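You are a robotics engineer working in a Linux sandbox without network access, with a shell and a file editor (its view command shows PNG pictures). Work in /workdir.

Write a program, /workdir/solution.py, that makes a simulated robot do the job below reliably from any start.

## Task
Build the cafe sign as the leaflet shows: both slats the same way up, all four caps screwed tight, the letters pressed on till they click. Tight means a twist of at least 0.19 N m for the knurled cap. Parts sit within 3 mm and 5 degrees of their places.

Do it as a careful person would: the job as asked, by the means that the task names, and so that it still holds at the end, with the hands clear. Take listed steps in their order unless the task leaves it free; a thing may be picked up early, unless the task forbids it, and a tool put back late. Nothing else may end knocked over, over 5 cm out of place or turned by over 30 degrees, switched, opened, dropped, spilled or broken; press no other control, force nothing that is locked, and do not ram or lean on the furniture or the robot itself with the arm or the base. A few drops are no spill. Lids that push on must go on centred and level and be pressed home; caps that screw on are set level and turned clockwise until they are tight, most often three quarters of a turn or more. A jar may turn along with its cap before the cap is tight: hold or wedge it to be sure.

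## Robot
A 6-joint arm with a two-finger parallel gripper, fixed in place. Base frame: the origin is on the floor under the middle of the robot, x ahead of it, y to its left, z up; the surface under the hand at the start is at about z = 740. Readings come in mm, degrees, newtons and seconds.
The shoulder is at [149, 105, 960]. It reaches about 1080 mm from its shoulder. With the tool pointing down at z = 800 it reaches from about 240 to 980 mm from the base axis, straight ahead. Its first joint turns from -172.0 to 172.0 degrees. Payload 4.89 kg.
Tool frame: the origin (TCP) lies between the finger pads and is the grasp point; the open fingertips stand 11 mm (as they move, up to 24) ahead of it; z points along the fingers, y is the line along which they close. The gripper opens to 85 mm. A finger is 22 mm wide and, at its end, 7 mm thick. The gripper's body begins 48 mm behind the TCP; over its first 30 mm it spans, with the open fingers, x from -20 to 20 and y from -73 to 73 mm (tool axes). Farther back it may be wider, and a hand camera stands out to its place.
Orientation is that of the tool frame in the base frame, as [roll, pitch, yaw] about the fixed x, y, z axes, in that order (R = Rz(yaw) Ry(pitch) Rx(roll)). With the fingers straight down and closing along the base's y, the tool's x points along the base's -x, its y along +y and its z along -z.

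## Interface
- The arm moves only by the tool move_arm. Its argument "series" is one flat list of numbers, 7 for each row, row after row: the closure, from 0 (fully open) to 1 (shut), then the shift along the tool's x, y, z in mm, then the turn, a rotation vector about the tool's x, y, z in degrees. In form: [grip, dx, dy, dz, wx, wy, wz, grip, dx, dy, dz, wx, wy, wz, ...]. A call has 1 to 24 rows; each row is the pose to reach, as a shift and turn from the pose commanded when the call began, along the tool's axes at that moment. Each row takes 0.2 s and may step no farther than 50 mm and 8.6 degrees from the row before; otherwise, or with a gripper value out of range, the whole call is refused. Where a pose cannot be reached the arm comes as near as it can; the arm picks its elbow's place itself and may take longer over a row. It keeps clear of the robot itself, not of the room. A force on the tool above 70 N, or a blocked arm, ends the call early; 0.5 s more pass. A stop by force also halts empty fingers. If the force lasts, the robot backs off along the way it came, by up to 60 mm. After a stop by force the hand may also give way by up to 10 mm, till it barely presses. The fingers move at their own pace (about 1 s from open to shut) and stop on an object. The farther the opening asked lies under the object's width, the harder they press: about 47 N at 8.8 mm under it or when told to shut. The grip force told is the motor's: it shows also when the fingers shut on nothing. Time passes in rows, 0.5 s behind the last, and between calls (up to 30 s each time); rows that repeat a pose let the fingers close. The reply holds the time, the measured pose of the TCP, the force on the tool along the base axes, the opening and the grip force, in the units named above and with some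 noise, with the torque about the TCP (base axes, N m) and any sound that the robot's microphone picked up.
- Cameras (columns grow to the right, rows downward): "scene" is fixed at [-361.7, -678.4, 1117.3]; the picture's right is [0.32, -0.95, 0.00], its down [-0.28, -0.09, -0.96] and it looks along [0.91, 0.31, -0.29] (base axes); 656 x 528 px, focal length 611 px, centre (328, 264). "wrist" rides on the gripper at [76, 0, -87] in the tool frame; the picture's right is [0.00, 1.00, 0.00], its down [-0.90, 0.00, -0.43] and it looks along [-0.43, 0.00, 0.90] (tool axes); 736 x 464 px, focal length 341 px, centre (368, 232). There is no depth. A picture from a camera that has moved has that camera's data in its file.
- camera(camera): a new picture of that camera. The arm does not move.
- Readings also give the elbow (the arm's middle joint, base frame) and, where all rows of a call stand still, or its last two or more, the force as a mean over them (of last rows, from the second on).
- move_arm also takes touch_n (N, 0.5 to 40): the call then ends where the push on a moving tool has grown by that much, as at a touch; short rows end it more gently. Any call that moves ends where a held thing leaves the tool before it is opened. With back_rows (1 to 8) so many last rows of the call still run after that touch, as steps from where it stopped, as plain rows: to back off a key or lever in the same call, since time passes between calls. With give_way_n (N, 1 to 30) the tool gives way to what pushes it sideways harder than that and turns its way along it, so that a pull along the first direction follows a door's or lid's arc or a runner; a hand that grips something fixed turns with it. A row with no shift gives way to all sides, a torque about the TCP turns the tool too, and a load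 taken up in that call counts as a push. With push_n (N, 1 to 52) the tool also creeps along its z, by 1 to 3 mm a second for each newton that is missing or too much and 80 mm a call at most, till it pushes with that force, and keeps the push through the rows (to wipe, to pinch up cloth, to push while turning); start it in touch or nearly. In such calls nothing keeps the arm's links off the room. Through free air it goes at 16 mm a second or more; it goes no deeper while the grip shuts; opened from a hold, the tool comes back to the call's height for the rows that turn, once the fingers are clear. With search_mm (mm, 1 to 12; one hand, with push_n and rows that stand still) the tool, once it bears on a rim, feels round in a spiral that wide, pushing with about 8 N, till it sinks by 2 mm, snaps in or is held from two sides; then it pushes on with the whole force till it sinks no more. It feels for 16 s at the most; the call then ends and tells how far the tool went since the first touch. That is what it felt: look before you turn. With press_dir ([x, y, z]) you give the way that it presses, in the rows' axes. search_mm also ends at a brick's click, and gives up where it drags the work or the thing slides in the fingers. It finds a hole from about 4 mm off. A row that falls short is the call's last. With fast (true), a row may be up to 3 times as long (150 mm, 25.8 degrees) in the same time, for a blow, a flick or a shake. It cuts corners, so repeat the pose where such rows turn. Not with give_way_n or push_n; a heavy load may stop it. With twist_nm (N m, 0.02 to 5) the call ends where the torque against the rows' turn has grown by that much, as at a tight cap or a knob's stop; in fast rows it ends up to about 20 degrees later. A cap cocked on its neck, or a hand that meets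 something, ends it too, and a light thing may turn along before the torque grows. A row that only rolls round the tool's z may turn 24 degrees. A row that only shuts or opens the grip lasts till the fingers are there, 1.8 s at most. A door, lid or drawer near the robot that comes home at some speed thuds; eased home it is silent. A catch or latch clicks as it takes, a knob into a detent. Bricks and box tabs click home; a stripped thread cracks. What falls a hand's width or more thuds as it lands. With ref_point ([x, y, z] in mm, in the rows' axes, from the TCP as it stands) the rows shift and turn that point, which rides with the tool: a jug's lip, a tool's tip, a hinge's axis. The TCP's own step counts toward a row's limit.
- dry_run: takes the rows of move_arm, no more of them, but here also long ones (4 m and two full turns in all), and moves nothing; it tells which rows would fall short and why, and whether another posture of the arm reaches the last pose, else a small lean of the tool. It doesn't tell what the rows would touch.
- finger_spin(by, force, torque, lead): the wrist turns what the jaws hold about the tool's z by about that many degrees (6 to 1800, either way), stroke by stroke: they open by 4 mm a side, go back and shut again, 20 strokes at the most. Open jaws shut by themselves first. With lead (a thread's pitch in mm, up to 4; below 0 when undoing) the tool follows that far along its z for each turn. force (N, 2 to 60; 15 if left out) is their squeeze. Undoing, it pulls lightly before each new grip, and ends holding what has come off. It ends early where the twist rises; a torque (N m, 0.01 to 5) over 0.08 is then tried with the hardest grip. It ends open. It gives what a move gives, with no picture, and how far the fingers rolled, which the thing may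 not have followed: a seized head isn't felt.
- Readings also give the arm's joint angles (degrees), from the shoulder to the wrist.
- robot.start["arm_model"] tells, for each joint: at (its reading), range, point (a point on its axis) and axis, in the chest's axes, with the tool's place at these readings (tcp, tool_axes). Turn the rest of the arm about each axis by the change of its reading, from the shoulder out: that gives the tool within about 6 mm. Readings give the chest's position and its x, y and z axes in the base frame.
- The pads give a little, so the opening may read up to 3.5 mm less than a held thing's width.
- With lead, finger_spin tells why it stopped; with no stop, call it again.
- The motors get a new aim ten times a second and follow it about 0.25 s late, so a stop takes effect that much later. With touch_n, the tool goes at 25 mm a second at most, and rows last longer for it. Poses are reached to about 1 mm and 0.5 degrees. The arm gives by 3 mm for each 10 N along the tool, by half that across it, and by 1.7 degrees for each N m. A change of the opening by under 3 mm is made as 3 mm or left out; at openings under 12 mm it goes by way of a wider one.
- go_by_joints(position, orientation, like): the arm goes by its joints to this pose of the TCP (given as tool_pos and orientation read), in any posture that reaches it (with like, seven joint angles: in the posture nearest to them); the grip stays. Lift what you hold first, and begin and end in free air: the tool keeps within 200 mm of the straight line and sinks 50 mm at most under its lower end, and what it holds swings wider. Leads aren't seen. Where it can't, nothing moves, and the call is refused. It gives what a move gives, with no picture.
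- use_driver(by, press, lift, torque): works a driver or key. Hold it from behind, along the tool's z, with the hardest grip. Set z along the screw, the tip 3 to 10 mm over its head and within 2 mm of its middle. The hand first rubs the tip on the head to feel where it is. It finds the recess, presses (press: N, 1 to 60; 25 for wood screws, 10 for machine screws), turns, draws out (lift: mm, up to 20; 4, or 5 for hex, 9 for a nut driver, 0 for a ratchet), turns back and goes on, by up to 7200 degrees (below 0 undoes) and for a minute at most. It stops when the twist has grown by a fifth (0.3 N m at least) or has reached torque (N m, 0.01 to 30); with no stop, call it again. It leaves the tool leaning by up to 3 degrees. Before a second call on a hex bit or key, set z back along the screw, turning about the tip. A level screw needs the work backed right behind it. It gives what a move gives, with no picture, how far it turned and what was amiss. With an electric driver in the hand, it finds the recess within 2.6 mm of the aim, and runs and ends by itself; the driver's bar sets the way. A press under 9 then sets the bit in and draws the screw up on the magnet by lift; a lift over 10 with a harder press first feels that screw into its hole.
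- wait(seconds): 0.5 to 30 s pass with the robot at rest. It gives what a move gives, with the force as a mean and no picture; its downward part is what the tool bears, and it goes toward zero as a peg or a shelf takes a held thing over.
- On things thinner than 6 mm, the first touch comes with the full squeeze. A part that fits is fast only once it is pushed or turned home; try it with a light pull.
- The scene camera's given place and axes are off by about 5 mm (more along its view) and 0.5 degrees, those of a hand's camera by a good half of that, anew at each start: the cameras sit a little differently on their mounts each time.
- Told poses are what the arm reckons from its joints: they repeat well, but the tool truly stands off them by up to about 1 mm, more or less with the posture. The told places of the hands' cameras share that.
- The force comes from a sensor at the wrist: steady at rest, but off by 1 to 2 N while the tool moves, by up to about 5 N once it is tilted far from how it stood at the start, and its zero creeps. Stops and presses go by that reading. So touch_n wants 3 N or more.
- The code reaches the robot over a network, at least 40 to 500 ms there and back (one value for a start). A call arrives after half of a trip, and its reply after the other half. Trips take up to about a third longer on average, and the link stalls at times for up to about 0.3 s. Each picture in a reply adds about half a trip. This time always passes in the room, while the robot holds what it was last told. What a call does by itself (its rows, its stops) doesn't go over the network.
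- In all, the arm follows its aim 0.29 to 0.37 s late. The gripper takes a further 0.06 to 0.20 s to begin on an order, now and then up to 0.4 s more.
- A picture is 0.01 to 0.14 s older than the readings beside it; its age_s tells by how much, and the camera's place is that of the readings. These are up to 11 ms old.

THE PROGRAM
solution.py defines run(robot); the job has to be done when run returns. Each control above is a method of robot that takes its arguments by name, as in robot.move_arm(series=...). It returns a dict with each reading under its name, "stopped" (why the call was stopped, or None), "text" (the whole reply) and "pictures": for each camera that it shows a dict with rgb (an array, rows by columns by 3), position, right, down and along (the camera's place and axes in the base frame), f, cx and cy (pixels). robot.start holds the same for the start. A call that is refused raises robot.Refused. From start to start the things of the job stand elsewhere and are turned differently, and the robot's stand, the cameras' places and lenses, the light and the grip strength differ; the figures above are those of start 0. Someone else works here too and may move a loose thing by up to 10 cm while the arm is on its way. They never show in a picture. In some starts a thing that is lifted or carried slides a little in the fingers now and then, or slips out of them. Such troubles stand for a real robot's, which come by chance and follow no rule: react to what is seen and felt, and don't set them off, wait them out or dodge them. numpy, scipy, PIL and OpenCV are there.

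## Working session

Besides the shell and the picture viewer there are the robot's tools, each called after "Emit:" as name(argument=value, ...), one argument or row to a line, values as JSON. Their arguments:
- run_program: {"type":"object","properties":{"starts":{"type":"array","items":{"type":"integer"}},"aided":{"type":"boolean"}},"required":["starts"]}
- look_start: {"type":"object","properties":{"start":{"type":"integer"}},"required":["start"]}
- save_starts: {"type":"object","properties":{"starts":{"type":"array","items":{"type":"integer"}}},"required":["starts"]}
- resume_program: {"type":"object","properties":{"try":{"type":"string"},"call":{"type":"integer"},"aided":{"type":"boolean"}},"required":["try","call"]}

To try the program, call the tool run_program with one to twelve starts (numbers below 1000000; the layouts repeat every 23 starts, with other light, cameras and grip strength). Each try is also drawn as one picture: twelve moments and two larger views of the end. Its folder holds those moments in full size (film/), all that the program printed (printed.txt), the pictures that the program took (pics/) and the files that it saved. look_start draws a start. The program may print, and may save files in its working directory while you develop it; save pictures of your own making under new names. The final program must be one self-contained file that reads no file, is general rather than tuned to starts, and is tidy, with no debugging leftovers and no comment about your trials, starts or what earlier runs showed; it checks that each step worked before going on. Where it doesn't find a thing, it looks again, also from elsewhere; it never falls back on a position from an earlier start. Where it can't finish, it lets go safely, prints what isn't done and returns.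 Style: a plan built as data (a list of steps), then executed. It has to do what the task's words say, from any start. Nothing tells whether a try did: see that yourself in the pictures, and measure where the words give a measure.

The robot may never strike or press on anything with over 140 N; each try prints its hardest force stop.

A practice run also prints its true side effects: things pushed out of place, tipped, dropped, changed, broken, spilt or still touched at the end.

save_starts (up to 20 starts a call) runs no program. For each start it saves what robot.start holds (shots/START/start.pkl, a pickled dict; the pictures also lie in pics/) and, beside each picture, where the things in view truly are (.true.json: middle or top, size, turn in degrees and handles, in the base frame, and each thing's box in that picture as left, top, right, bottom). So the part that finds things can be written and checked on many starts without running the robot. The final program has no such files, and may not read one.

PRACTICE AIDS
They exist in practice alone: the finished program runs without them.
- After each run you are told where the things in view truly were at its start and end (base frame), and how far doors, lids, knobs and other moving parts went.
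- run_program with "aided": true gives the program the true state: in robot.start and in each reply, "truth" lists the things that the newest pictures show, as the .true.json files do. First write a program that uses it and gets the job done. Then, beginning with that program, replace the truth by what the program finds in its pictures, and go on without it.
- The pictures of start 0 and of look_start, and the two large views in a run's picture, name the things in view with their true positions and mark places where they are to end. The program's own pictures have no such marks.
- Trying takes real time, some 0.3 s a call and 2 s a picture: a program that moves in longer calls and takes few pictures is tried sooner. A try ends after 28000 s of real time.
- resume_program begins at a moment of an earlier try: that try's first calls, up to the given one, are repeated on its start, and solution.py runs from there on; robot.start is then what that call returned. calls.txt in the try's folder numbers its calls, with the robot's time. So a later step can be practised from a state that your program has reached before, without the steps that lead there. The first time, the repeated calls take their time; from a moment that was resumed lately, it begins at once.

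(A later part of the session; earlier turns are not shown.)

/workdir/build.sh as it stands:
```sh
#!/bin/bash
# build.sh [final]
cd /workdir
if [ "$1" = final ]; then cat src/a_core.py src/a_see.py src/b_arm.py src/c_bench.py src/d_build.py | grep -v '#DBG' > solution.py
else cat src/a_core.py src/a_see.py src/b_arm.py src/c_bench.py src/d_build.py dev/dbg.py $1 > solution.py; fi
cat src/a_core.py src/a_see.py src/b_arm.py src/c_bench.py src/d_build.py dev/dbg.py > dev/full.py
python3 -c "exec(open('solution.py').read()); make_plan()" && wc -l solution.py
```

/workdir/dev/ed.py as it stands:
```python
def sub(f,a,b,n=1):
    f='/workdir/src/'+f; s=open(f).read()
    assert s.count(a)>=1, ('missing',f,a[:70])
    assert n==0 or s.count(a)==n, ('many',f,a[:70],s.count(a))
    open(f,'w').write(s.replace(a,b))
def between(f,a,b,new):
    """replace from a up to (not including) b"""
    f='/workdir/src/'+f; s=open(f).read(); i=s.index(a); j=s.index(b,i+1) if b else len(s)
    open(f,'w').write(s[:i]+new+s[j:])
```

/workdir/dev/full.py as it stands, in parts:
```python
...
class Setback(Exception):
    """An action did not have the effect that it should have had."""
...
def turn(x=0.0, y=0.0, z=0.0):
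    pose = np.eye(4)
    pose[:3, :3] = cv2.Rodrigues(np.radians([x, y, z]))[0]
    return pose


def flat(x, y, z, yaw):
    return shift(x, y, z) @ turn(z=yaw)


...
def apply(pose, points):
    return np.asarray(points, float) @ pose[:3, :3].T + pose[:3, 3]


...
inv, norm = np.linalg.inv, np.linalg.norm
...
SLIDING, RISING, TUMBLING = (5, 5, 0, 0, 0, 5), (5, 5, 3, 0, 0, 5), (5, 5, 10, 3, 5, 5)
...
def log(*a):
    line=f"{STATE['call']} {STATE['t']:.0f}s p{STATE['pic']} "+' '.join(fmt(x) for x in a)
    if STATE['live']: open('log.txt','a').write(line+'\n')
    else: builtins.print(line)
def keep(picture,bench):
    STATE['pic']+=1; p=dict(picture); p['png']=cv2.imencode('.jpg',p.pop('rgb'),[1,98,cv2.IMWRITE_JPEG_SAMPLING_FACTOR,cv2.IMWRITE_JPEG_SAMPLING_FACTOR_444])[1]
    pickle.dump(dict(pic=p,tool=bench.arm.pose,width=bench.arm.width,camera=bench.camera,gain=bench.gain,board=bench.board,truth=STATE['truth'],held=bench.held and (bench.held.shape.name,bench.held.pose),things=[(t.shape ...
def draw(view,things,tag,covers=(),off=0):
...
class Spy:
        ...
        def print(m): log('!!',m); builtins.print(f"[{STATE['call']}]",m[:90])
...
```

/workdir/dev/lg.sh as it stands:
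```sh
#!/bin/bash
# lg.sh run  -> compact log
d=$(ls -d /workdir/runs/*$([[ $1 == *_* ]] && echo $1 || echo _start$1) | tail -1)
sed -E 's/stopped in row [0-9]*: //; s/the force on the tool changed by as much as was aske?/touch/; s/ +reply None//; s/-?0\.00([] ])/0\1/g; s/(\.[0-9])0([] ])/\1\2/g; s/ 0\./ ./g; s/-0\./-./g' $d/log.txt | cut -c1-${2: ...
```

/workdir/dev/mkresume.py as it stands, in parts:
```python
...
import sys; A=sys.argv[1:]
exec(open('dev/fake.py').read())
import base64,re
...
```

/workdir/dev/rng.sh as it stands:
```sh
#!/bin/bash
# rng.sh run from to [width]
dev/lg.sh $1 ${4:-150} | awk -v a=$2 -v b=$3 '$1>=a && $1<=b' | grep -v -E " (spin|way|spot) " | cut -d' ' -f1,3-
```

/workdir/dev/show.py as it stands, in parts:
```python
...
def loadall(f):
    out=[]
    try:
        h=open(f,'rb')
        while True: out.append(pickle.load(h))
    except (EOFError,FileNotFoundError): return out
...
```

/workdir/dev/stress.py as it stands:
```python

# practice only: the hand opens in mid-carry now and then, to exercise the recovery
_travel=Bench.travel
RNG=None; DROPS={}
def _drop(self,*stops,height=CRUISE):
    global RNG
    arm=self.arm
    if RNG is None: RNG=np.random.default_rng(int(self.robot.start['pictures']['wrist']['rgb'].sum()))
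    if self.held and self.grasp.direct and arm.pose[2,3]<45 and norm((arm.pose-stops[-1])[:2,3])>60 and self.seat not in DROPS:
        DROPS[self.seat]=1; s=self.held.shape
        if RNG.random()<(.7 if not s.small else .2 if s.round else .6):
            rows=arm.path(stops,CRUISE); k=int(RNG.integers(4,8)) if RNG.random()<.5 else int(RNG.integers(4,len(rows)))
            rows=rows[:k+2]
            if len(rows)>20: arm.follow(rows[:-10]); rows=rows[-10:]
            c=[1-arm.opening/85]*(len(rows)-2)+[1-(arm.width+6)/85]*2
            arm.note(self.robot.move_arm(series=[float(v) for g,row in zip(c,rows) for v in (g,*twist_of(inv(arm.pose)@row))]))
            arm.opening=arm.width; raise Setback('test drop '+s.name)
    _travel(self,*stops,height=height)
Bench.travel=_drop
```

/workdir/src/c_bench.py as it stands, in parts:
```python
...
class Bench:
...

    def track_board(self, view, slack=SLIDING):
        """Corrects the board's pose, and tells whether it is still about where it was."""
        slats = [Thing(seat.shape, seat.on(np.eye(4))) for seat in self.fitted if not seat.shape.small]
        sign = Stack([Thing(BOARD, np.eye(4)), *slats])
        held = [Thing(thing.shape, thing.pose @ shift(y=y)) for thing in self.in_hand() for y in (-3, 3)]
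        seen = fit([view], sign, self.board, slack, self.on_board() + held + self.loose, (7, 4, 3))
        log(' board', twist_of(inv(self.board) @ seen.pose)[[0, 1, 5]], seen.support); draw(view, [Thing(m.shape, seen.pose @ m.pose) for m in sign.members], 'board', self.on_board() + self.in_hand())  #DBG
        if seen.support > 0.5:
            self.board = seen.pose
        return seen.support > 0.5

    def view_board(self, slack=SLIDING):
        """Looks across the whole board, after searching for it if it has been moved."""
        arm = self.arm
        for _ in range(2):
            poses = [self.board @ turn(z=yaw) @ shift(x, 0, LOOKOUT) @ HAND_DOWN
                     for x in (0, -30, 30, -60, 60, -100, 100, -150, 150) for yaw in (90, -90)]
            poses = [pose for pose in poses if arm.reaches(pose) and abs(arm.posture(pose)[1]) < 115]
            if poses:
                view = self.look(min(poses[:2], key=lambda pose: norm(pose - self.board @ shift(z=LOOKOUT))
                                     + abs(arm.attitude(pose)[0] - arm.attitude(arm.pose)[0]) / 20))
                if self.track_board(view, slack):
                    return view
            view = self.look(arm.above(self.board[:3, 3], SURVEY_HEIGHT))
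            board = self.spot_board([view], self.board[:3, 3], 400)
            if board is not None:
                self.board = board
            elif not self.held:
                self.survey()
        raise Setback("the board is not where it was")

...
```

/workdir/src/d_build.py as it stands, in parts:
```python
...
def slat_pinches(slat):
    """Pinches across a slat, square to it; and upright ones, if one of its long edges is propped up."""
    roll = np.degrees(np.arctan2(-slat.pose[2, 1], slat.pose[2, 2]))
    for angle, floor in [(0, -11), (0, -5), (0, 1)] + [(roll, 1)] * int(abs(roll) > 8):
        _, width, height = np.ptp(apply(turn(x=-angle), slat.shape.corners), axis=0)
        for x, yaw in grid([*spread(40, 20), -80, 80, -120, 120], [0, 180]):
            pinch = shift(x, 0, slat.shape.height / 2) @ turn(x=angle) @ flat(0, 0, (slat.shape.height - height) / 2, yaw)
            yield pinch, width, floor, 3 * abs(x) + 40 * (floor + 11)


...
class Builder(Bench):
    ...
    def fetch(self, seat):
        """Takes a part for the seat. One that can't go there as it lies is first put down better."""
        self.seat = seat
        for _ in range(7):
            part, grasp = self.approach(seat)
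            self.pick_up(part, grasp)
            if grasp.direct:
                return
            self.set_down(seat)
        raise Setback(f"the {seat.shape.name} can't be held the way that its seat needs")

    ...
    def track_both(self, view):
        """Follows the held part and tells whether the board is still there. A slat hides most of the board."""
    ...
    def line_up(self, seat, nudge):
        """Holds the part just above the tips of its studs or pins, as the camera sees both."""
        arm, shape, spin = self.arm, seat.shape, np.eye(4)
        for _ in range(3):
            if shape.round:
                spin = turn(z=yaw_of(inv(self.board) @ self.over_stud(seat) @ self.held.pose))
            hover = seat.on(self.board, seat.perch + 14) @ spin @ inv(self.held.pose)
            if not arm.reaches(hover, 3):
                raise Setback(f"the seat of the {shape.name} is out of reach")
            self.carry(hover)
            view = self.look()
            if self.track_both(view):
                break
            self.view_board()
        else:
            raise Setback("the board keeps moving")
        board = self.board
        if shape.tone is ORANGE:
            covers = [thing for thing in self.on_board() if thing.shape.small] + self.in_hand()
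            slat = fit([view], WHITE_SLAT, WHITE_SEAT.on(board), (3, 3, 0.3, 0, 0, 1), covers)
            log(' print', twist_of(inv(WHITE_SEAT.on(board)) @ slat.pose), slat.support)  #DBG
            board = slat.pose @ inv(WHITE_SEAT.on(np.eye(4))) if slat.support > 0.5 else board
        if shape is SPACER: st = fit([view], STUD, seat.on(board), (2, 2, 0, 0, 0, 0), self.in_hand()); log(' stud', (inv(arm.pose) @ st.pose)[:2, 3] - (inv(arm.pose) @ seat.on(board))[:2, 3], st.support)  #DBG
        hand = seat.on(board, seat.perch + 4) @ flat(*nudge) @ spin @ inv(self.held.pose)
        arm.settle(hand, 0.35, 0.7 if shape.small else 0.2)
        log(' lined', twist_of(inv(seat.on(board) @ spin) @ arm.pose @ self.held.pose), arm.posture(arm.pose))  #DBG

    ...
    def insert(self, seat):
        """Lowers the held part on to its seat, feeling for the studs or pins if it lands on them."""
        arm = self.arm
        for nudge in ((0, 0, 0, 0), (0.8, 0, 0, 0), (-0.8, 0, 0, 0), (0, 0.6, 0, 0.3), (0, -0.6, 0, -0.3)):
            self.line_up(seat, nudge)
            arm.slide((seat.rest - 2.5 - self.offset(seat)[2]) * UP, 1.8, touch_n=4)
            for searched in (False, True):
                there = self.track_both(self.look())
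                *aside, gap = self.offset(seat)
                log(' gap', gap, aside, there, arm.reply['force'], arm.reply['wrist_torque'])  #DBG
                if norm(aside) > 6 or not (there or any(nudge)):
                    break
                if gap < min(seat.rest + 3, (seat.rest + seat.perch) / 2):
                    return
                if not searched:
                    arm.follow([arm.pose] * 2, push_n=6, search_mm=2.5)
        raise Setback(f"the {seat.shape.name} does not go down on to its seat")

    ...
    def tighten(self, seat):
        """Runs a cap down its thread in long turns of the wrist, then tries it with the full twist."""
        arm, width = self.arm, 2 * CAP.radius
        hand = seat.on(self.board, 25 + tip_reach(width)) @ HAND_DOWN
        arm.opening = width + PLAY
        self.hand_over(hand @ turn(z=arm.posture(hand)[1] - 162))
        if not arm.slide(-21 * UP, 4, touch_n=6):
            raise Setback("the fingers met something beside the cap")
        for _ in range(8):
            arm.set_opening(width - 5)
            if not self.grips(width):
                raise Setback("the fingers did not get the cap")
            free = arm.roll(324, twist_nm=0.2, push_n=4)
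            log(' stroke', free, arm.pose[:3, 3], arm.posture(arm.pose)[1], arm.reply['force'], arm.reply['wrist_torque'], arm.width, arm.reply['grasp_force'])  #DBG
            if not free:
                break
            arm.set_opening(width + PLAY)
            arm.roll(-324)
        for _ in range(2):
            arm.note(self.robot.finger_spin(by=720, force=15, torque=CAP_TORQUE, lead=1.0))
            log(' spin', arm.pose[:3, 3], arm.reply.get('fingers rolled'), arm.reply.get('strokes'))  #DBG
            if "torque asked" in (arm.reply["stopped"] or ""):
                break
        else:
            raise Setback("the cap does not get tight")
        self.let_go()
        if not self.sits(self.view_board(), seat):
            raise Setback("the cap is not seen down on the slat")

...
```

View /workdir/dev/a.jpg

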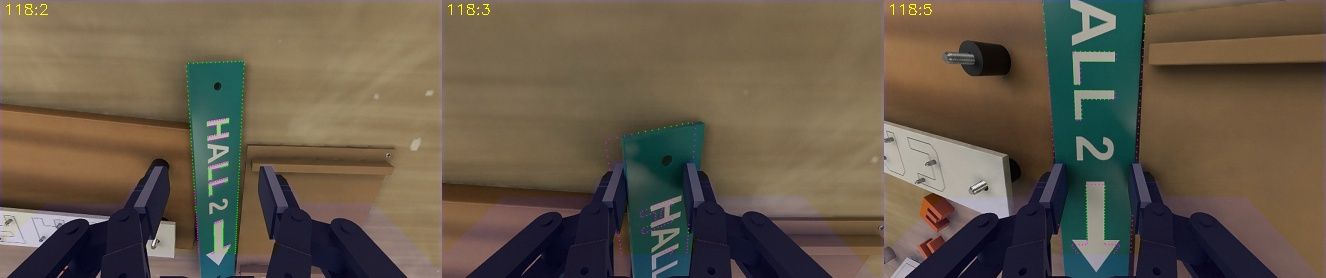

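```bash
cd /workdir && cat > /tmp/e.py <<'EOF'
exec(open('/workdir/dev/ed.py').read())
sub('d_build.py','''        width = np.ptp(slat.shape.corners @ turn(x=angle)[:3, 1])
''','''        _, width, height = np.ptp(apply(turn(x=-angle), slat.shape.corners), axis=0)
''')
sub('d_build.py','''turn(x=angle) @ turn(z=yaw)
''','''turn(x=angle) @ flat(0, 0, (slat.shape.height - height) / 2, yaw)
''')
EOF
export OMP_NUM_THREADS=1 OPENBLAS_NUM_THREADS=1; python3 /tmp/e.py && ./build.sh dev/resume.py
```

```text
1804 solution.py
```

Emit:
resume_program(
  try="023_start118",
  call=176,
  aided=true,
)

```text
start 118: the program ran to its end; ended at 825 s after 313 calls; force stops 0; side effects: none; picture: runs/027_start118/film.png
truly, at the start (base frame, mm): sign backboard middle [639.0, 96.0, 766.0], turned -95.0 degrees; sign spacer middle [812.0, -54.0, 750.0], turned -131.0 degrees; sign spacer middle [498.0, -82.0, 750.0], turned -5.0 degrees; sign spacer middle [543.0, -260.0, 750.0], turned 168.0 degrees; sign spacer middle [713.0, -210.0, 750.0], turned -73.0 degrees; teal arrow slat middle [700.0, 444.0, 758.0], turned 2.0 degrees; white letter slat middle [707.0, 361.0, 761.0], turned 4.0 degrees; knurled cap middle [518.0, -392.0, 748.0], turned 132.0 degrees; knurled cap middle [428.0, -125.0, 748.0], turned -53.0 degrees; knurled cap middle [936.0, -135.0, 748.0], turned 90.0 degrees; knurled cap middle [567.0, -320.0, 748.0], turned -130.0 degrees; raised f letter middle [627.0, -398.0, 747.0], turned -176.0 degrees; raised e letter middle [780.0, 78.0, 747.0], turned 54.0 degrees; raised c letter middle [855.0, 42.0, 747.0], turned -153.0 degrees; raised a letter middle [819.0, -249.0, 747.0], turned 93.0 degrees
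truly, at the end (base frame, mm): sign backboard middle [631.0, 94.0, 766.0], turned -91.0 degrees; sign spacer middle [589.0, -40.0, 768.0], turned -121.0 degrees; sign spacer middle [669.0, -41.0, 768.0], turned 67.0 degrees; teal arrow slat middle [592.0, 94.0, 780.0], turned -91.0 degrees; white letter slat middle [671.0, 94.0, 783.0], turned -91.0 degrees; knurled cap middle [518.0, -392.0, 748.0], turned 132.0 degrees; knurled cap middle [428.0, -125.0, 748.0], turned -53.0 degrees; knurled cap middle [936.0, -135.0, 748.0], turned 90.0 degrees; knurled cap middle [567.0, -320.0, 748.0], turned -130.0 degrees; raised f letter middle [627.0, -398.0, 747.0], turned -176.0 degrees; raised e letter middle [780.0, 78.0, 747.0], turned 54.0 degrees; raised c letter middle [855.0, 42.0, 747.0], turned -153.0 degrees; raised a letter middle [819.0, -249.0, 747.0], turned 93.0 degrees
[115] Setback: the teal slat does not go down on to its seat
[226] Setback: the teal slat does not go down on to its seat
[310] left 0
```

```bash
cd /workdir && dev/rng.sh 118 0 330 150 | grep -E "gripped|set down|gap|!!|approach| slat " | head -60; dev/rng.sh 118 25 62 170 | grep -E "held|board|lined|touch"; export OMP_NUM_THREADS=1 OPENBLAS_NUM_THREADS=1;  python3 dev/show.py 3 0.3 118:3 118:4 118:6 118:7 118:8 118:9
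```

```text
6 p1  slat teal slat [661.89 294.27 10.97 -27.35 -.15 1.5] .97
6 p1 STEP lay the teal slat on the lower studs
9 p2  slat teal slat [662.1 293.71 10.83 -27.59 -.5 1.3] .94
9 p2  approach teal slat [661.89 294.27 12.51] .21 [[teal slat [0.21 -.57 0] .94]]
14 p3  gripped .17 48.4 40.7 [0.71 .56 .33] 1.0 [366.93 -15.76]
17 p3  set down [0.53 -.53 11.11 -.09 -.2 -.43] [703.54 446.31 16.0] 27.50
21 p4  slat teal slat [702.66 448.93 15.28 .27 .03 -.19] 1.00
21 p4  approach teal slat [703.54 446.31 16.0] 0 [[teal slat [-.88 2.62 -.72] 1.0]]
26 p5  gripped .27 51.6 40.5 [0.37 .11 -.01] 1.0 [142.96 -25.13]
34 p7  gap 9.07 [0.5 .63] True [-1.0 -2.9 -.4] [-.12 -.07 .11]
37 p8  gap -.69 [6.95 -5.61] False [5.2 -2.9 6.3] [0.05 -.07 -.65]
70 p16  gap 13.58 [0.25 .72] False [-.1 -.5 .9] [0.08 -.01 .07]
73 p17  gap 6.78 [2.41 1.02] False [-.9 -.2 .4] [0.03 -.14 .06]
82 p19  gap 13.6 [-1.21 -.05] True [-.9 -.2 .4] [-.05 -.09 .05]
85 p20  gap 6.56 [2.26 .89] False [-.7 .2 .8] [-.04 -.07 .06]
94 p22  gap 13.6 [0.59 .28] True [-.5 -.1 .1] [0.09 -.05 .07]
97 p23  gap 6.58 [2.65 1.1] False [-1.1 .1 .9] [-.04 -.14 .04]
112 p25  gap 13.57 [-.05 -.9] True [-.1 .1 .8] [0.01 -.01 .04]
115 p26  gap 6.8 [3.17 1.14] False [-.3 -.6 .4] [0.01 -.01 .05]
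115 p26 !! Setback: the teal slat does not go down on to its seat
120 p26  set down [-.31 -.18 .83 -.24 .17 -.18] [703.54 446.31 16.0] 3.74
122 p26 STEP lay the teal slat on the lower studs
126 p27  slat teal slat [704.4 446.75 15.82 -.25 .61 -178.03] 1.00
126 p27  approach teal slat [703.54 446.31 16.0] 0 [[teal slat [0.86 .44 -.18] 1.0]]
135 p28  gripped .42 51.6 40.8 [-.18 -.39 0] 1.0 [143.38 -22.72]
157 p30  gap 13.7 [-.56 .05] True [-.5 0 1.4] [0.22 -.07 .06]
160 p31  gap 6.78 [1.89 2.17] True [-.8 -.6 1.1] [0.1 -.09 .06]
175 p33  gap 13.58 [1.34 .3] True [-.4 -.3 1.1] [0.21 -.04 .07]
178 p34  gap 6.87 [2.01 .63] True [-.5 -.1 1.0] [0.03 -.07 .04]
187 p36  gap 13.97 [-1.5 .19] True [-.1 -.2 1.1] [0.26 .04 .06]
190 p37  gap 6.92 [2.11 .9] True [-.2 .2 1.2] [-.06 0 .06]
197 p39  gap 13.64 [0 .57] True [-.4 -.8 1.0] [0.24 -.05 .04]
200 p40  gap 7.05 [1.97 2.56] True [-.3 -.3 .7] [0.02 -.02 .05]
223 p42  gap 13.94 [-.06 -.15] True [0.1 .2 1.5] [0.12 .04 .03]
226 p43  gap 6.96 [2.03 2.23] True [-.6 .3 1.2] [-.02 -.04 .07]
226 p43 !! Setback: the teal slat does not go down on to its seat
230 p43  set down [-.42 -.27 .92 .01 .11 .15] [703.54 446.31 16.0] 4.91
232 p43 STEP lay the teal slat on the lower studs
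235 p44  slat teal slat [704.03 446.95 15.59 -.24 1.18 -177.79] 1.00
235 p44  approach teal slat [703.54 446.31 16.0] 0 [[teal slat [0.49 .64 -.41] 1.0]]
240 p45  gripped .78 51.6 40.5 [0.12 .38 .04] 1.0 [143.56 -22.42]
260 p47  gap 14.02 [0.9 .82] True [-1.1 -.7 2.3] [0.28 -.12 .08]
263 p48  gap 7.08 [1.59 .65] True [-.8 -.2 1.2] [-.02 -.07 .02]
272 p50  gap 13.87 [1.0 .12] True [-.2 -.9 1.2] [0.29 0 .06]
275 p51  gap 6.85 [1.84 .66] True [-.4 -.7 1.0] [0.07 .02 .07]
290 p53  gap 14.05 [-.86 .12] True [-.5 -.1 1.2] [0.21 -.04 .08]
293 p54  gap 7.06 [2.05 .71] True [-1.0 .1 .4] [-.02 -.07 .06]
302 p56  gap 13.75 [0.23 .23] True [-.6 0 1.6] [0.14 -.06 .1]
305 p57  gap -.3 [3.19 -2.04] True [-.6 -.4 1.3] [0.08 -.06 .06]
309 p58  check teal slat [0.66 .48 -.62 -.2 .09 .11] 1.00
310 p58 !! left 0
30 p6  held [-.25 -.06 .46 .04 .06 -.01] .99 [-.11 -.06 .37 .01 -.04 0] .99
30 p6  board [0 .47 -.41] 1.00
31 p6  lined [0.23 -.29 18.14 -.29 -.2 .05] [374.99 -91.29]
32 p6 touch [598.8 100.5 796.4] [-.3 -.8 0] [0.01 -.05 .07] 51.60
34 p7  held [0.02 0 .03 .03 .01 -.04] .99 [0.02 0 .03 .02 .01 -.04] .99
34 p7  board [0 .43 -.33] 1.00
37 p8  held [0.59 .01 .44 -.3 -.1 -1.54] .99 [0.44 -.03 .49 -.98 .13 -1.55] .99
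37 p8  board [0 -1.82 -1.71] .38
40 p9  held [0.02 -.02 -.04 -.09 -.03 .05] .99 [0.01 -.02 -.04 -.13 -.03 .05] .99
40 p9  board [0 -.1 -1.08] .20
43 p10  board [1.53 -3.31 1.23] .52
46 p11  held [0.01 .01 -.03 .05 .05 .11] .99 [0 .01 -.01 .09 .04 .11] .99
46 p11  board [0 1.78 -.14] .35
49 p12  board [0.81 -1.95 1.23] .50
55 p14  board [0.94 -1.67 .94] .55
58 p15  held [0 .01 .01 .13 -.08 .18] .99 [0 .01 .01 .17 -.08 .18] .99
58 p15  board [0 -2.82 .17] .60
```

View /workdir/dev/a.jpg

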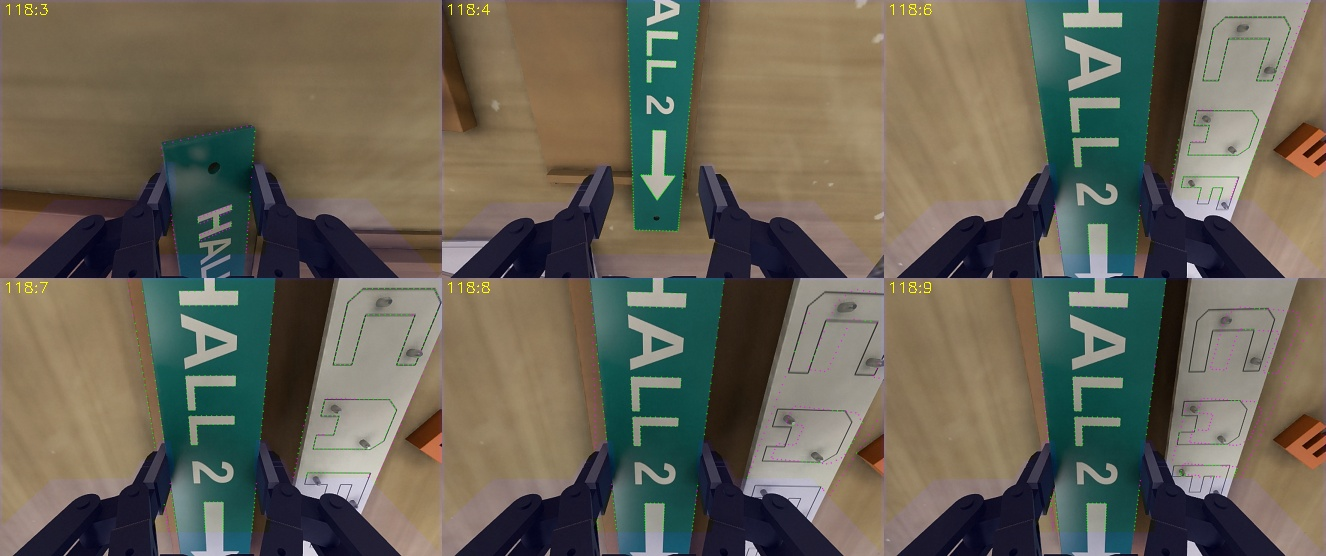

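```bash
cd /workdir && export OMP_NUM_THREADS=1 OPENBLAS_NUM_THREADS=1 && cat > dev/t26.py <<'EOF'
exec(open('dev/fake.py').read())
import re
W=[];S=[];P=[]
for f in sorted(glob.glob('runs/02[1237]_*/log.txt')):
    r=f.split('/')[1]; V=loadall(f.replace('log.txt','views.pkl')); row=[]
    for l in open(f):
        w=l.split()
        if w[3]=='board':
            v=V[int(w[2][1:])-1]; x=[float(a) for a in re.findall(r'-?\d+\.\d+',l)]
            if abs(v['tool'][2,3]-160)<4: W.append((x[3],r,w[2]))
            elif v['held'] and 'slat' in v['held'][0]: row.append(f"{v['held'][0][0]}({x[1]:.1f} {x[2]:.2f} {x[3]:.2f})")
            else: P.append((x[3],r,w[2]))
        if w[3]=='gap' and V[int(w[2][1:])-1]['held'] and 'slat' in V[int(w[2][1:])-1]['held'][0]: row[-1]='g%.0f'%float(w[4])
    if r[:3]!='027': print(r[9:],' '.join(row))
print(len(W),[(a,b[:3]+b[9:],c) for a,b,c in sorted(W) if .26<a<.88])
print(len(P),np.histogram([p[0] for p in P if '120' not in p[1]],np.arange(0,1.1,.1))[0])
EOF
python3 dev/t26.py
```

```text
48 g1 g-0
50 
53 g0 g0
55 w(1.2 0.06 0.48) w(0.6 0.01 0.46) g0 g-1
57 g2 g1
59 g-1 g-1
65 g-2 g-1 g-1 g-1 g-1 g-1
67 g0 g-0
70 g1 g0 g0
77 g0 g-1
102 w(0.6 -0.33 0.95) g-0 t(-0.4 0.02 1.00) g-1
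108 w(0.1 -0.01 1.00) g1 t(-0.1 -0.09 1.00) g-0
73 w(0.9 0.02 1.00) g14 g1 t(-0.1 -0.44 1.00) g1
81 w(0.7 -0.03 1.00) g1 t(0.2 -0.23 1.00) g0
83 w(0.5 0.05 0.97) g1 t(0.1 -0.19 1.00) g-0
86 w(1.1 -0.03 1.00) g0 t(0.2 0.03 1.00) g-0
87 w(1.5 0.00 1.00) g-0 t(-0.3 -0.03 0.98) g-1
89 w(-0.1 -0.08 1.00) g6 g1 t(0.8 -0.01 1.00) g1
91 w(0.6 -0.02 1.00) g0 t(0.3 -0.20 1.00) g-0
92 w(0.6 -0.03 1.00) g2 t(0.4 0.02 1.00) g1
118 w(0.9 0.03 0.98) g0
120 
121 w(0.8 0.01 1.00) g1
127 
129 w(0.9 0.03 0.98) g1 t(-0.0 -0.06 1.00) g0
130 w(0.9 -0.01 1.00) g0 t(0.2 0.14 1.00) g-0
132 
135 w(1.1 -0.25 0.52) g-1 w(1.1 -0.36 0.54) g-1 t(0.1 -0.12 0.99) g-1
505 [(0.43, '02148', 'p17'), (0.5, '027118', 'p12'), (0.52, '027118', 'p10'), (0.55, '027118', 'p14'), (0.56, '02157', 'p48'), (0.56, '023135', 'p22'), (0.59, '023135', 'p50'), (0.63, '02157', 'p42'), (0.64, '02150', 'p25'), (0.65, '02157', 'p78'), (0.66, '02157', 'p137'), (0.66, '02157', 'p141'), (0.66, '02157', 'p25'), (0.67, '02150', 'p17'), (0.67, '02157', 'p19'), (0.67, '02157', 'p28'), (0.68, '02157', 'p117'), (0.69, '02157', 'p121'), (0.7, '02157', 'p115'), (0.7, '02157', 'p22'), (0.71, '02157', 'p38'), (0.73, '02157', 'p147'), (0.74, '02157', 'p146'), (0.74, '02167', 'p53'), (0.75, '02150', 'p49'), (0.75, '02157', 'p33'), (0.75, '02157', 'p52'), (0.76, '02159', 'p82'), (0.76, '02167', 'p55'), (0.77, '02159', 'p76'), (0.77, '02165', 'p92'), (0.77, '02167', 'p48'), (0.78, '02155', 'p113'), (0.78, '02155', 'p128'), (0.78, '02155', 'p83'), (0.78, '02159', 'p86'), (0.78, '02167', 'p85'), (0.79, '02159', 'p70'), (0.79, '02159', 'p92'), (0.79, '02177', 'p64'), (0.8, '02155', 'p107'), (0.8, '02155', 'p109'), (0.8, '02159', 'p66'), (0.8, '02165', 'p137'), (0.8, '02165', 'p29'), (0.8, '02165', 'p69'), (0.8, '02170', 'p103'), (0.8, '02170', 'p32'),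 (0.8, '02170', 'p69'), (0.8, '02170', 'p91'), (0.8, '02170', 'p97'), (0.81, '02155', 'p134'), (0.81, '02155', 'p138'), (0.81, '02155', 'p79'), (0.81, '02157', 'p67'), (0.81, '02159', 'p28'), (0.81, '02159', 'p90'), (0.81, '02165', 'p196'), (0.81, '02165', 'p20'), (0.82, '02155', 'p90'), (0.82, '02157', 'p56'), (0.82, '02159', 'p20'), (0.82, '02159', 'p24'), (0.82, '02159', 'p39'), (0.82, '02159', 'p72'), (0.82, '02165', 'p143'), (0.82, '02165', 'p194'), (0.82, '02170', 'p63'), (0.82, '02177', 'p50'), (0.83, '02155', 'p77'), (0.83, '02155', 'p85'), (0.83, '02157', 'p63'), (0.83, '02157', 'p76'), (0.83, '02159', 'p16'), (0.83, '02165', 'p166'), (0.83, '02170', 'p101'), (0.83, '02177', 'p21'), (0.84, '02155', 'p140'), (0.84, '02155', 'p92'), (0.84, '02157', 'p69'), (0.84, '02165', 'p141'), (0.84, '02165', 'p16'), (0.84, '02165', 'p190'), (0.84, '02170', 'p65'), (0.85, '02148', 'p89'), (0.85, '02157', 'p16'), (0.85, '02165', 'p106'), (0.85, '02165', 'p154'), (0.85, '02165', 'p156'), (0.85, '02165', 'p199'), (0.85, '02167', 'p137'), (0.85, '02167', 'p138'), (0.86, '02148', 'p93'), (0.86, '02148', 'p94'), (0.86, '02159', 'p53'), (0.86, '02159', 'p60'), (0.86, '02159', 'p64'), (0.86, '02165', 'p164'), (0.86, '02165', 'p177'), (0.86, '02165', 'p185'), (0.86, '02170', 'p58'), (0.86, '02177', 'p16'), (0.87, '02155', 'p73'), (0.87, '02159', 'p58'), (0.87, '02165', 'p181'), (0.87, '02165', 'p25'), (0.87, '02165', 'p74'), (0.87, '02177', 'p146')]
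669 [  1   0   0   0   1   9   7  30  90 484]
```

```bash
cd /workdir && cat > /tmp/e.py <<'EOF'
exec(open('/workdir/dev/ed.py').read())
sub('c_bench.py','def track_board(self, view, slack=SLIDING):','def track_board(self, view, slack=SLIDING, least=0.5):')
sub('c_bench.py','''        if seen.support > 0.5:
            self.board = seen.pose
        return seen.support > 0.5''','''        if seen.support > least:
            self.board = seen.pose
        return seen.support > least''')
sub('c_bench.py','''        for _ in range(2):
            poses = [self.board''','''        for least in (0.8, 0.5):
            poses = [self.board''')
sub('c_bench.py','if self.track_board(view, slack):','if self.track_board(view, slack, least):')
sub('d_build.py','''            if self.track_both(view):
                break
            self.view_board()''','''            if self.track_both(view):
                break
            if not shape.small:
                raise Setback("the board has been moved")
            self.view_board()''')
sub('d_build.py','''        for _ in range(7):
            part, grasp''','''        for _ in range(7):
            if seat.shape in self.tumbled and not seat.shape.small:
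                self.view_board()
            part, grasp''')
sub('d_build.py','''                if norm(aside) > 6 or not (there or any(nudge)):
                    break
                if gap < min(''','''                astray = norm(aside) > 6 or not (there or any(nudge))
                if astray and (seat.shape.small or not searched):
                    break
                if -5 < gap < min(''')
EOF
export OMP_NUM_THREADS=1 OPENBLAS_NUM_THREADS=1; python3 /tmp/e.py && ./build.sh dev/stress.py
```

```text
1811 solution.py
```

Emit:
run_program(
  starts=[127,132,120,141,143,146,148,151],
  aided=true,
)

```text
start 127: the program ran to its end; ended at 577 s after 307 calls; force stops 0; side effects: none; picture: runs/028_start127/film.png
truly, at the start (base frame, mm): sign backboard middle [455.0, 629.0, 766.0], turned -45.0 degrees; sign spacer middle [672.0, 257.0, 750.0], turned -26.0 degrees; sign spacer middle [712.0, 292.0, 750.0], turned 50.0 degrees; sign spacer middle [692.0, 191.0, 750.0], turned 155.0 degrees; sign spacer middle [726.0, 247.0, 750.0], turned 53.0 degrees; teal arrow slat middle [233.0, 867.0, 758.0], turned 47.0 degrees; white letter slat middle [328.0, 840.0, 761.0], turned 48.0 degrees; knurled cap middle [814.0, 479.0, 748.0], turned -82.0 degrees; knurled cap middle [443.0, 352.0, 748.0], turned -153.0 degrees; knurled cap middle [659.0, 696.0, 748.0], turned 30.0 degrees; knurled cap middle [663.0, 417.0, 748.0], turned 147.0 degrees; raised f letter middle [406.0, 472.0, 747.0], turned -18.0 degrees; raised e letter middle [729.0, 590.0, 747.0], turned 93.0 degrees; raised c letter middle [709.0, 490.0, 747.0], turned 152.0 degrees; raised a letter middle [840.0, 557.0, 747.0], turned 80.0 degrees
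truly, at the end (base frame, mm): sign backboard middle [455.0, 629.0, 766.0], turned -45.0 degrees; sign spacer middle [331.0, 697.0, 768.0], turned 9.0 degrees; sign spacer middle [577.0, 561.0, 768.0], turned 129.0 degrees; sign spacer middle [521.0, 505.0, 768.0], turned -171.0 degrees; sign spacer middle [388.0, 753.0, 768.0], turned -103.0 degrees; teal arrow slat middle [233.0, 867.0, 758.0], turned 47.0 degrees; white letter slat middle [369.0, 673.0, 763.0], turned 51.0 degrees; knurled cap middle [814.0, 479.0, 748.0], turned -82.0 degrees; knurled cap middle [443.0, 352.0, 748.0], turned -153.0 degrees; knurled cap middle [659.0, 696.0, 748.0], turned 30.0 degrees; knurled cap middle [663.0, 417.0, 748.0], turned 147.0 degrees; raised f letter middle [406.0, 472.0, 747.0], turned -18.0 degrees; raised e letter middle [729.0, 590.0, 747.0], turned 93.0 degrees; raised c letter middle [709.0, 490.0, 747.0], turned 152.0 degrees; raised a letter middle [840.0, 557.0, 747.0], turned 80.0 degrees
[61] Setback: test drop spacer
[244] Setback: test drop white slat
[261] Setback: the fingers did not get the white slat
[275] Setback: the fingers did not get the white slat
[289] Setback: the fingers did not get the white slat
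[303] Setback: the fingers did not get the white slat
[307] Not done: lay the white slat on the upper studs; lay the teal slat on the lower studs; set

start 132: the program ran to its end; ended at 1096 s after 527 calls; force stops 0; side effects: none; picture: runs/028_start132/film.png
truly, at the start (base frame, mm): sign backboard middle [509.0, 526.0, 766.0], turned -41.0 degrees; sign spacer middle [514.0, 161.0, 750.0], turned -70.0 degrees; sign spacer middle [608.0, 123.0, 750.0], turned -119.0 degrees; sign spacer middle [687.0, 346.0, 750.0], turned 20.0 degrees; sign spacer middle [622.0, 289.0, 750.0], turned -19.0 degrees; teal arrow slat middle [315.0, 810.0, 758.0], turned 41.0 degrees; white letter slat middle [402.0, 764.0, 761.0], turned 45.0 degrees; knurled cap middle [793.0, 204.0, 748.0], turned -120.0 degrees; knurled cap middle [726.0, 314.0, 748.0], turned 158.0 degrees; knurled cap middle [548.0, 201.0, 748.0], turned 129.0 degrees; knurled cap middle [914.0, 306.0, 748.0], turned 44.0 degrees; raised f letter middle [720.0, 524.0, 747.0], turned 6.0 degrees; raised e letter middle [804.0, 509.0, 747.0], turned 147.0 degrees; raised c letter middle [604.0, 670.0, 747.0], turned -27.0 degrees; raised a letter middle [903.0, 435.0, 747.0], turned -88.0 degrees
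truly, at the end (base frame, mm): sign backboard middle [509.0, 526.0, 766.0], turned -41.0 degrees; sign spacer middle [434.0, 645.0, 768.0], turned -65.0 degrees; sign spacer middle [508.0, 423.0, 768.0], turned -101.0 degrees; sign spacer middle [381.0, 586.0, 768.0], turned 48.0 degrees; sign spacer middle [637.0, 468.0, 768.0], turned 168.0 degrees; teal arrow slat middle [315.0, 810.0, 758.0], turned 41.0 degrees; white letter slat middle [402.0, 764.0, 761.0], turned 45.0 degrees; knurled cap middle [793.0, 204.0, 748.0], turned -120.0 degrees; knurled cap middle [726.0, 314.0, 748.0], turned 158.0 degrees; knurled cap middle [548.0, 201.0, 748.0], turned 129.0 degrees; knurled cap middle [914.0, 306.0, 748.0], turned 44.0 degrees; raised f letter middle [720.0, 524.0, 747.0], turned 6.0 degrees; raised e letter middle [804.0, 509.0, 747.0], turned 147.0 degrees; raised c letter middle [604.0, 670.0, 747.0], turned -27.0 degrees; raised a letter middle [903.0, 435.0, 747.0], turned -88.0 degrees
[63] Setback: test drop spacer
[201] Setback: test drop spacer
[500] Setback: no spacer was found where the hand can take it
[511] Setback: the arm was stopped on its way (out of reach)
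[515] Setback: the arm was stopped on its way (out of reach)
[519] Setback: the arm was stopped on its way (out of reach)
[523] Setback: the arm was stopped on its way (out of reach)
[527] Not done: put a spacer on the lower right stud; lay the white slat on the upper studs; lay

start 120: the program ran to its end; ended at 1070 s after 525 calls; force stops 0; side effects: none; picture: runs/028_start120/film.png
truly, at the start (base frame, mm): sign backboard middle [599.0, 202.0, 766.0], turned -9.0 degrees; sign spacer middle [555.0, -284.0, 750.0], turned 44.0 degrees; sign spacer middle [868.0, 88.0, 750.0], turned -124.0 degrees; sign spacer middle [923.0, 9.0, 750.0], turned -170.0 degrees; sign spacer middle [608.0, 33.0, 750.0], turned 62.0 degrees; teal arrow slat middle [701.0, 546.0, 758.0], turned -3.0 degrees; white letter slat middle [725.0, 460.0, 761.0], turned -2.0 degrees; knurled cap middle [690.0, -143.0, 748.0], turned -9.0 degrees; knurled cap middle [516.0, 2.0, 748.0], turned 114.0 degrees; knurled cap middle [640.0, -54.0, 748.0], turned 4.0 degrees; knurled cap middle [953.0, -39.0, 748.0], turned -21.0 degrees; raised f letter middle [670.0, 47.0, 747.0], turned 87.0 degrees; raised e letter middle [744.0, -66.0, 747.0], turned 153.0 degrees; raised c letter middle [800.0, 49.0, 747.0], turned -138.0 degrees; raised a letter middle [523.0, -185.0, 747.0], turned 95.0 degrees
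truly, at the end (base frame, mm): sign backboard middle [599.0, 202.0, 766.0], turned -9.0 degrees; sign spacer middle [726.0, 142.0, 768.0], turned 70.0 degrees; sign spacer middle [738.0, 220.0, 768.0], turned 170.0 degrees; sign spacer middle [459.0, 185.0, 768.0], turned -133.0 degrees; sign spacer middle [472.0, 263.0, 768.0], turned 58.0 degrees; teal arrow slat middle [584.0, 107.0, 755.0], turned -9.0 degrees; white letter slat middle [606.0, 241.0, 783.0], turned -9.0 degrees; knurled cap middle [690.0, -143.0, 748.0], turned -9.0 degrees; knurled cap middle [516.0, 2.0, 748.0], turned 114.0 degrees; knurled cap middle [640.0, -54.0, 748.0], turned 4.0 degrees; knurled cap middle [953.0, -39.0, 748.0], turned -21.0 degrees; raised f letter middle [670.0, 47.0, 747.0], turned 87.0 degrees; raised e letter middle [744.0, -66.0, 747.0], turned 153.0 degrees; raised c letter middle [800.0, 49.0, 747.0], turned -138.0 degrees; raised a letter middle [523.0, -185.0, 747.0], turned 95.0 degrees
[62] Setback: test drop spacer
[170] Setback: test drop spacer
[255] Setback: test drop spacer
[352] Setback: test drop white slat
[389] Setback: test drop teal slat
[428] Setback: no teal slat was found where the hand can take it
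[464] Setback: no teal slat was found where the hand can take it
[494] Setback: no teal slat was found where the hand can take it
[521] Setback: no teal slat was found where the hand can take it
[525] Not done: lay the teal slat on the lower studs; set a cap on the upper left stud; screw th

start 141: the program ran to its end; ended at 6642 s after 2599 calls; force stops 0; side effects: none; picture: runs/028_start141/film.png
truly, at the start (base frame, mm): sign backboard middle [639.0, 97.0, 766.0], turned -95.0 degrees; sign spacer middle [812.0, -53.0, 750.0], turned -131.0 degrees; sign spacer middle [498.0, -82.0, 750.0], turned -5.0 degrees; sign spacer middle [543.0, -260.0, 750.0], turned 168.0 degrees; sign spacer middle [713.0, -209.0, 750.0], turned -73.0 degrees; teal arrow slat middle [700.0, 444.0, 758.0], turned 2.0 degrees; white letter slat middle [707.0, 361.0, 761.0], turned 4.0 degrees; knurled cap middle [518.0, -392.0, 748.0], turned 133.0 degrees; knurled cap middle [428.0, -125.0, 748.0], turned -53.0 degrees; knurled cap middle [936.0, -135.0, 748.0], turned 90.0 degrees; knurled cap middle [568.0, -319.0, 748.0], turned -130.0 degrees; raised f letter middle [627.0, -397.0, 747.0], turned -176.0 degrees; raised e letter middle [780.0, 78.0, 747.0], turned 54.0 degrees; raised c letter middle [855.0, 42.0, 747.0], turned -153.0 degrees; raised a letter middle [819.0, -249.0, 747.0], turned 93.0 degrees
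truly, at the end (base frame, mm): sign backboard middle [638.0, 97.0, 766.0], turned -94.0 degrees; sign spacer middle [588.0, -35.0, 768.0], turned -118.0 degrees; sign spacer middle [667.0, -42.0, 768.0], turned -115.0 degrees; teal arrow slat middle [598.0, 99.0, 780.0], turned -94.0 degrees; white letter slat middle [677.0, 93.0, 783.0], turned -94.0 degrees; knurled cap middle [668.0, -41.0, 791.0], turned -153.0 degrees; knurled cap middle [688.0, 228.0, 791.0], turned -44.0 degrees; knurled cap middle [588.0, -35.0, 791.0], turned 52.0 degrees; knurled cap middle [608.0, 234.0, 791.0], turned -80.0 degrees; raised f letter middle [627.0, -397.0, 747.0], turned -176.0 degrees; raised e letter middle [772.0, 78.0, 747.0], turned 59.0 degrees; raised c letter middle [801.0, 84.0, 747.0], turned -160.0 degrees; raised a letter middle [819.0, -249.0, 747.0], turned 93.0 degrees
[107] Setback: test drop spacer
[208] Setback: test drop white slat
[254] Setback: test drop cap
[309] Setback: the fingers met something beside the cap
[535] Setback: test drop cap
[781] Setback: test drop letter C
[1410] Setback: no letter C was found where the hand can take it
[1805] Setback: no letter C was found where the hand can take it
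[2200] Setback: no letter C was found where the hand can take it
[2595] Setback: no letter C was found where the hand can take it
[2599] Not done: set the letter C on its pins; press the letter C till it clicks; set the letter

start 143: the program ran to its end; ended at 642 s after 369 calls; force stops 0; side effects: none; picture: runs/028_start143/film.png
truly, at the start (base frame, mm): sign backboard middle [599.0, 202.0, 766.0], turned -9.0 degrees; sign spacer middle [555.0, -284.0, 750.0], turned 44.0 degrees; sign spacer middle [868.0, 88.0, 750.0], turned -124.0 degrees; sign spacer middle [923.0, 9.0, 750.0], turned -170.0 degrees; sign spacer middle [608.0, 33.0, 750.0], turned 62.0 degrees; teal arrow slat middle [701.0, 546.0, 758.0], turned -3.0 degrees; white letter slat middle [725.0, 460.0, 761.0], turned -2.0 degrees; knurled cap middle [690.0, -143.0, 748.0], turned -9.0 degrees; knurled cap middle [516.0, 2.0, 748.0], turned 114.0 degrees; knurled cap middle [640.0, -54.0, 748.0], turned 4.0 degrees; knurled cap middle [953.0, -39.0, 748.0], turned -21.0 degrees; raised f letter middle [670.0, 47.0, 747.0], turned 87.0 degrees; raised e letter middle [744.0, -66.0, 747.0], turned 153.0 degrees; raised c letter middle [800.0, 49.0, 747.0], turned -138.0 degrees; raised a letter middle [523.0, -185.0, 747.0], turned 95.0 degrees
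truly, at the end (base frame, mm): sign backboard middle [599.0, 202.0, 766.0], turned -9.0 degrees; sign spacer middle [726.0, 141.0, 768.0], turned 119.0 degrees; sign spacer middle [472.0, 262.0, 768.0], turned -123.0 degrees; sign spacer middle [738.0, 220.0, 768.0], turned 139.0 degrees; sign spacer middle [459.0, 184.0, 768.0], turned 109.0 degrees; teal arrow slat middle [701.0, 546.0, 758.0], turned -3.0 degrees; white letter slat middle [609.0, 254.0, 784.0], turned -9.0 degrees; knurled cap middle [690.0, -143.0, 748.0], turned -9.0 degrees; knurled cap middle [516.0, 2.0, 748.0], turned 114.0 degrees; knurled cap middle [640.0, -54.0, 748.0], turned 4.0 degrees; knurled cap middle [953.0, -39.0, 748.0], turned -21.0 degrees; raised f letter middle [670.0, 47.0, 747.0], turned 87.0 degrees; raised e letter middle [744.0, -66.0, 747.0], turned 153.0 degrees; raised c letter middle [800.0, 49.0, 747.0], turned -138.0 degrees; raised a letter middle [523.0, -185.0, 747.0], turned 95.0 degrees
[64] Setback: the fingers did not get the spacer
[245] Setback: test drop white slat
[278] Setback: no white slat was found where the hand can take it
[308] Setback: no white slat was found where the hand can take it
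[338] Setback: no white slat was found where the hand can take it
[365] Setback: no white slat was found where the hand can take it
[369] Not done: lay the white slat on the upper studs; lay the teal slat on the lower studs; set

start 146: the program ran to its end; ended at 2329 s after 1039 calls; force stops 0; side effects: none; picture: runs/028_start146/film.png
truly, at the start (base frame, mm): sign backboard middle [549.0, 552.0, 766.0], turned -46.0 degrees; sign spacer middle [890.0, 408.0, 750.0], turned -101.0 degrees; sign spacer middle [736.0, 232.0, 750.0], turned -76.0 degrees; sign spacer middle [936.0, 254.0, 750.0], turned -167.0 degrees; sign spacer middle [524.0, 306.0, 750.0], turned 42.0 degrees; teal arrow slat middle [318.0, 813.0, 758.0], turned 45.0 degrees; white letter slat middle [390.0, 780.0, 761.0], turned 48.0 degrees; knurled cap middle [762.0, 428.0, 748.0], turned 137.0 degrees; knurled cap middle [666.0, 231.0, 748.0], turned -112.0 degrees; knurled cap middle [822.0, 274.0, 748.0], turned 21.0 degrees; knurled cap middle [758.0, 192.0, 748.0], turned 122.0 degrees; raised f letter middle [811.0, 387.0, 747.0], turned -170.0 degrees; raised e letter middle [475.0, 405.0, 747.0], turned -122.0 degrees; raised c letter middle [654.0, 626.0, 747.0], turned 134.0 degrees; raised a letter middle [474.0, 276.0, 747.0], turned -18.0 degrees
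truly, at the end (base frame, mm): sign backboard middle [546.0, 551.0, 766.0], turned -46.0 degrees; sign spacer middle [424.0, 621.0, 768.0], turned -77.0 degrees; sign spacer middle [668.0, 481.0, 768.0], turned 23.0 degrees; sign spacer middle [610.0, 426.0, 768.0], turned -111.0 degrees; sign spacer middle [482.0, 677.0, 768.0], turned 20.0 degrees; teal arrow slat middle [518.0, 524.0, 780.0], turned -46.0 degrees; white letter slat middle [575.0, 579.0, 783.0], turned -47.0 degrees; knurled cap middle [668.0, 481.0, 791.0], turned -166.0 degrees; knurled cap middle [424.0, 621.0, 791.0], turned -80.0 degrees; knurled cap middle [482.0, 677.0, 791.0], turned -33.0 degrees; knurled cap middle [610.0, 426.0, 791.0], turned 157.0 degrees; raised f letter middle [716.0, 420.0, 747.0], turned 34.0 degrees; raised e letter middle [475.0, 405.0, 747.0], turned -122.0 degrees; raised c letter middle [523.0, 634.0, 790.0], turned -46.0 degrees; raised a letter middle [557.0, 598.0, 790.0], turned -47.0 degrees
[183] Setback: test drop white slat
[445] Setback: test drop letter C
[590] Setback: test drop letter F
[746] Setback: no letter F was found where the hand can take it
[753] Setback: the arm was stopped on its way (out of reach)
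[894] Setback: no letter F was found where the hand can take it
[1035] Setback: no letter F was found where the hand can take it
[1039] Not done: set the letter F on its pins; press the letter F till it clicks; set the letter

start 148: the program ran to its end; ended at 891 s after 435 calls; force stops 0; side effects: none; picture: runs/028_start148/film.png
truly, at the start (base frame, mm): sign backboard middle [359.0, 486.0, 766.0], turned -152.0 degrees; sign spacer middle [571.0, 623.0, 750.0], turned -14.0 degrees; sign spacer middle [621.0, 345.0, 750.0], turned -77.0 degrees; sign spacer middle [489.0, 319.0, 750.0], turned 78.0 degrees; sign spacer middle [561.0, 320.0, 750.0], turned 87.0 degrees; teal arrow slat middle [223.0, 830.0, 758.0], turned 42.0 degrees; white letter slat middle [267.0, 762.0, 761.0], turned 45.0 degrees; knurled cap middle [473.0, 241.0, 748.0], turned 156.0 degrees; knurled cap middle [676.0, 159.0, 748.0], turned -123.0 degrees; knurled cap middle [702.0, 269.0, 748.0], turned -177.0 degrees; knurled cap middle [509.0, 399.0, 748.0], turned -109.0 degrees; raised f letter middle [417.0, 194.0, 747.0], turned -35.0 degrees; raised e letter middle [616.0, 276.0, 747.0], turned -32.0 degrees; raised c letter middle [632.0, 554.0, 747.0], turned 65.0 degrees; raised a letter middle [730.0, 562.0, 747.0], turned -162.0 degrees
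truly, at the end (base frame, mm): sign backboard middle [359.0, 486.0, 766.0], turned -152.0 degrees; sign spacer middle [260.0, 386.0, 768.0], turned 20.0 degrees; sign spacer middle [497.0, 514.0, 768.0], turned -84.0 degrees; teal arrow slat middle [374.0, 460.0, 784.0], turned 28.0 degrees; white letter slat middle [341.0, 521.0, 783.0], turned 28.0 degrees; knurled cap middle [473.0, 241.0, 748.0], turned 156.0 degrees; knurled cap middle [676.0, 159.0, 748.0], turned -123.0 degrees; knurled cap middle [702.0, 269.0, 748.0], turned -177.0 degrees; knurled cap middle [509.0, 399.0, 748.0], turned -109.0 degrees; raised f letter middle [417.0, 194.0, 747.0], turned -35.0 degrees; raised e letter middle [616.0, 276.0, 747.0], turned -32.0 degrees; raised c letter middle [632.0, 554.0, 747.0], turned 65.0 degrees; raised a letter middle [730.0, 562.0, 747.0], turned -162.0 degrees
[131] Setback: the fingers did not get the spacer
[183] Setback: test drop spacer
[291] Setback: test drop white slat
[328] Setback: test drop teal slat
[361] Setback: no teal slat was found where the hand can take it
[374] Setback: the arm was stopped on its way (out of reach)
[404] Setback: no teal slat was found where the hand can take it
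[431] Setback: no teal slat was found where the hand can take it
[435] Not done: lay the teal slat on the lower studs; set a cap on the upper left stud; screw th

start 151: the program ran to its end; ended at 1789 s after 915 calls; force stops 0; side effects: none; picture: runs/028_start151/film.png
truly, at the start (base frame, mm): sign backboard middle [410.0, 512.0, 766.0], turned -93.0 degrees; sign spacer middle [653.0, 306.0, 750.0], turned 160.0 degrees; sign spacer middle [685.0, 357.0, 750.0], turned 10.0 degrees; sign spacer middle [504.0, 244.0, 750.0], turned 142.0 degrees; sign spacer middle [643.0, 407.0, 750.0], turned 144.0 degrees; teal arrow slat middle [340.0, 897.0, 758.0], turned 45.0 degrees; white letter slat middle [371.0, 821.0, 761.0], turned 47.0 degrees; knurled cap middle [688.0, 461.0, 748.0], turned -147.0 degrees; knurled cap middle [920.0, 199.0, 748.0], turned 106.0 degrees; knurled cap middle [573.0, 742.0, 748.0], turned -105.0 degrees; knurled cap middle [848.0, 335.0, 748.0], turned 72.0 degrees; raised f letter middle [796.0, 238.0, 747.0], turned -55.0 degrees; raised e letter middle [693.0, 588.0, 747.0], turned 39.0 degrees; raised c letter middle [647.0, 679.0, 747.0], turned 139.0 degrees; raised a letter middle [947.0, 542.0, 747.0], turned 12.0 degrees
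truly, at the end (base frame, mm): sign backboard middle [410.0, 512.0, 766.0], turned -93.0 degrees; teal arrow slat middle [450.0, 510.0, 780.0], turned 87.0 degrees; white letter slat middle [370.0, 514.0, 783.0], turned 87.0 degrees; knurled cap middle [456.0, 645.0, 791.0], turned -54.0 degrees; knurled cap middle [443.0, 375.0, 791.0], turned 119.0 degrees; knurled cap middle [363.0, 379.0, 791.0], turned -168.0 degrees; knurled cap middle [376.0, 649.0, 791.0], turned 11.0 degrees; raised f letter middle [371.0, 539.0, 790.0], turned 88.0 degrees; raised e letter middle [374.0, 589.0, 790.0], turned 87.0 degrees; raised c letter middle [366.0, 439.0, 790.0], turned 87.0 degrees; raised a letter middle [368.0, 489.0, 790.0], turned 87.0 degrees
[131] Setback: test drop spacer
[213] Setback: test drop white slat
[260] Setback: test drop teal slat
[417] Setback: test drop cap
[672] Setback: the arm was stopped on its way (stopped in row 8: the held thing left the tool; t
[736] Setback: test drop letter F
[852] Setback: test drop letter E
[915] The sign is built.
```

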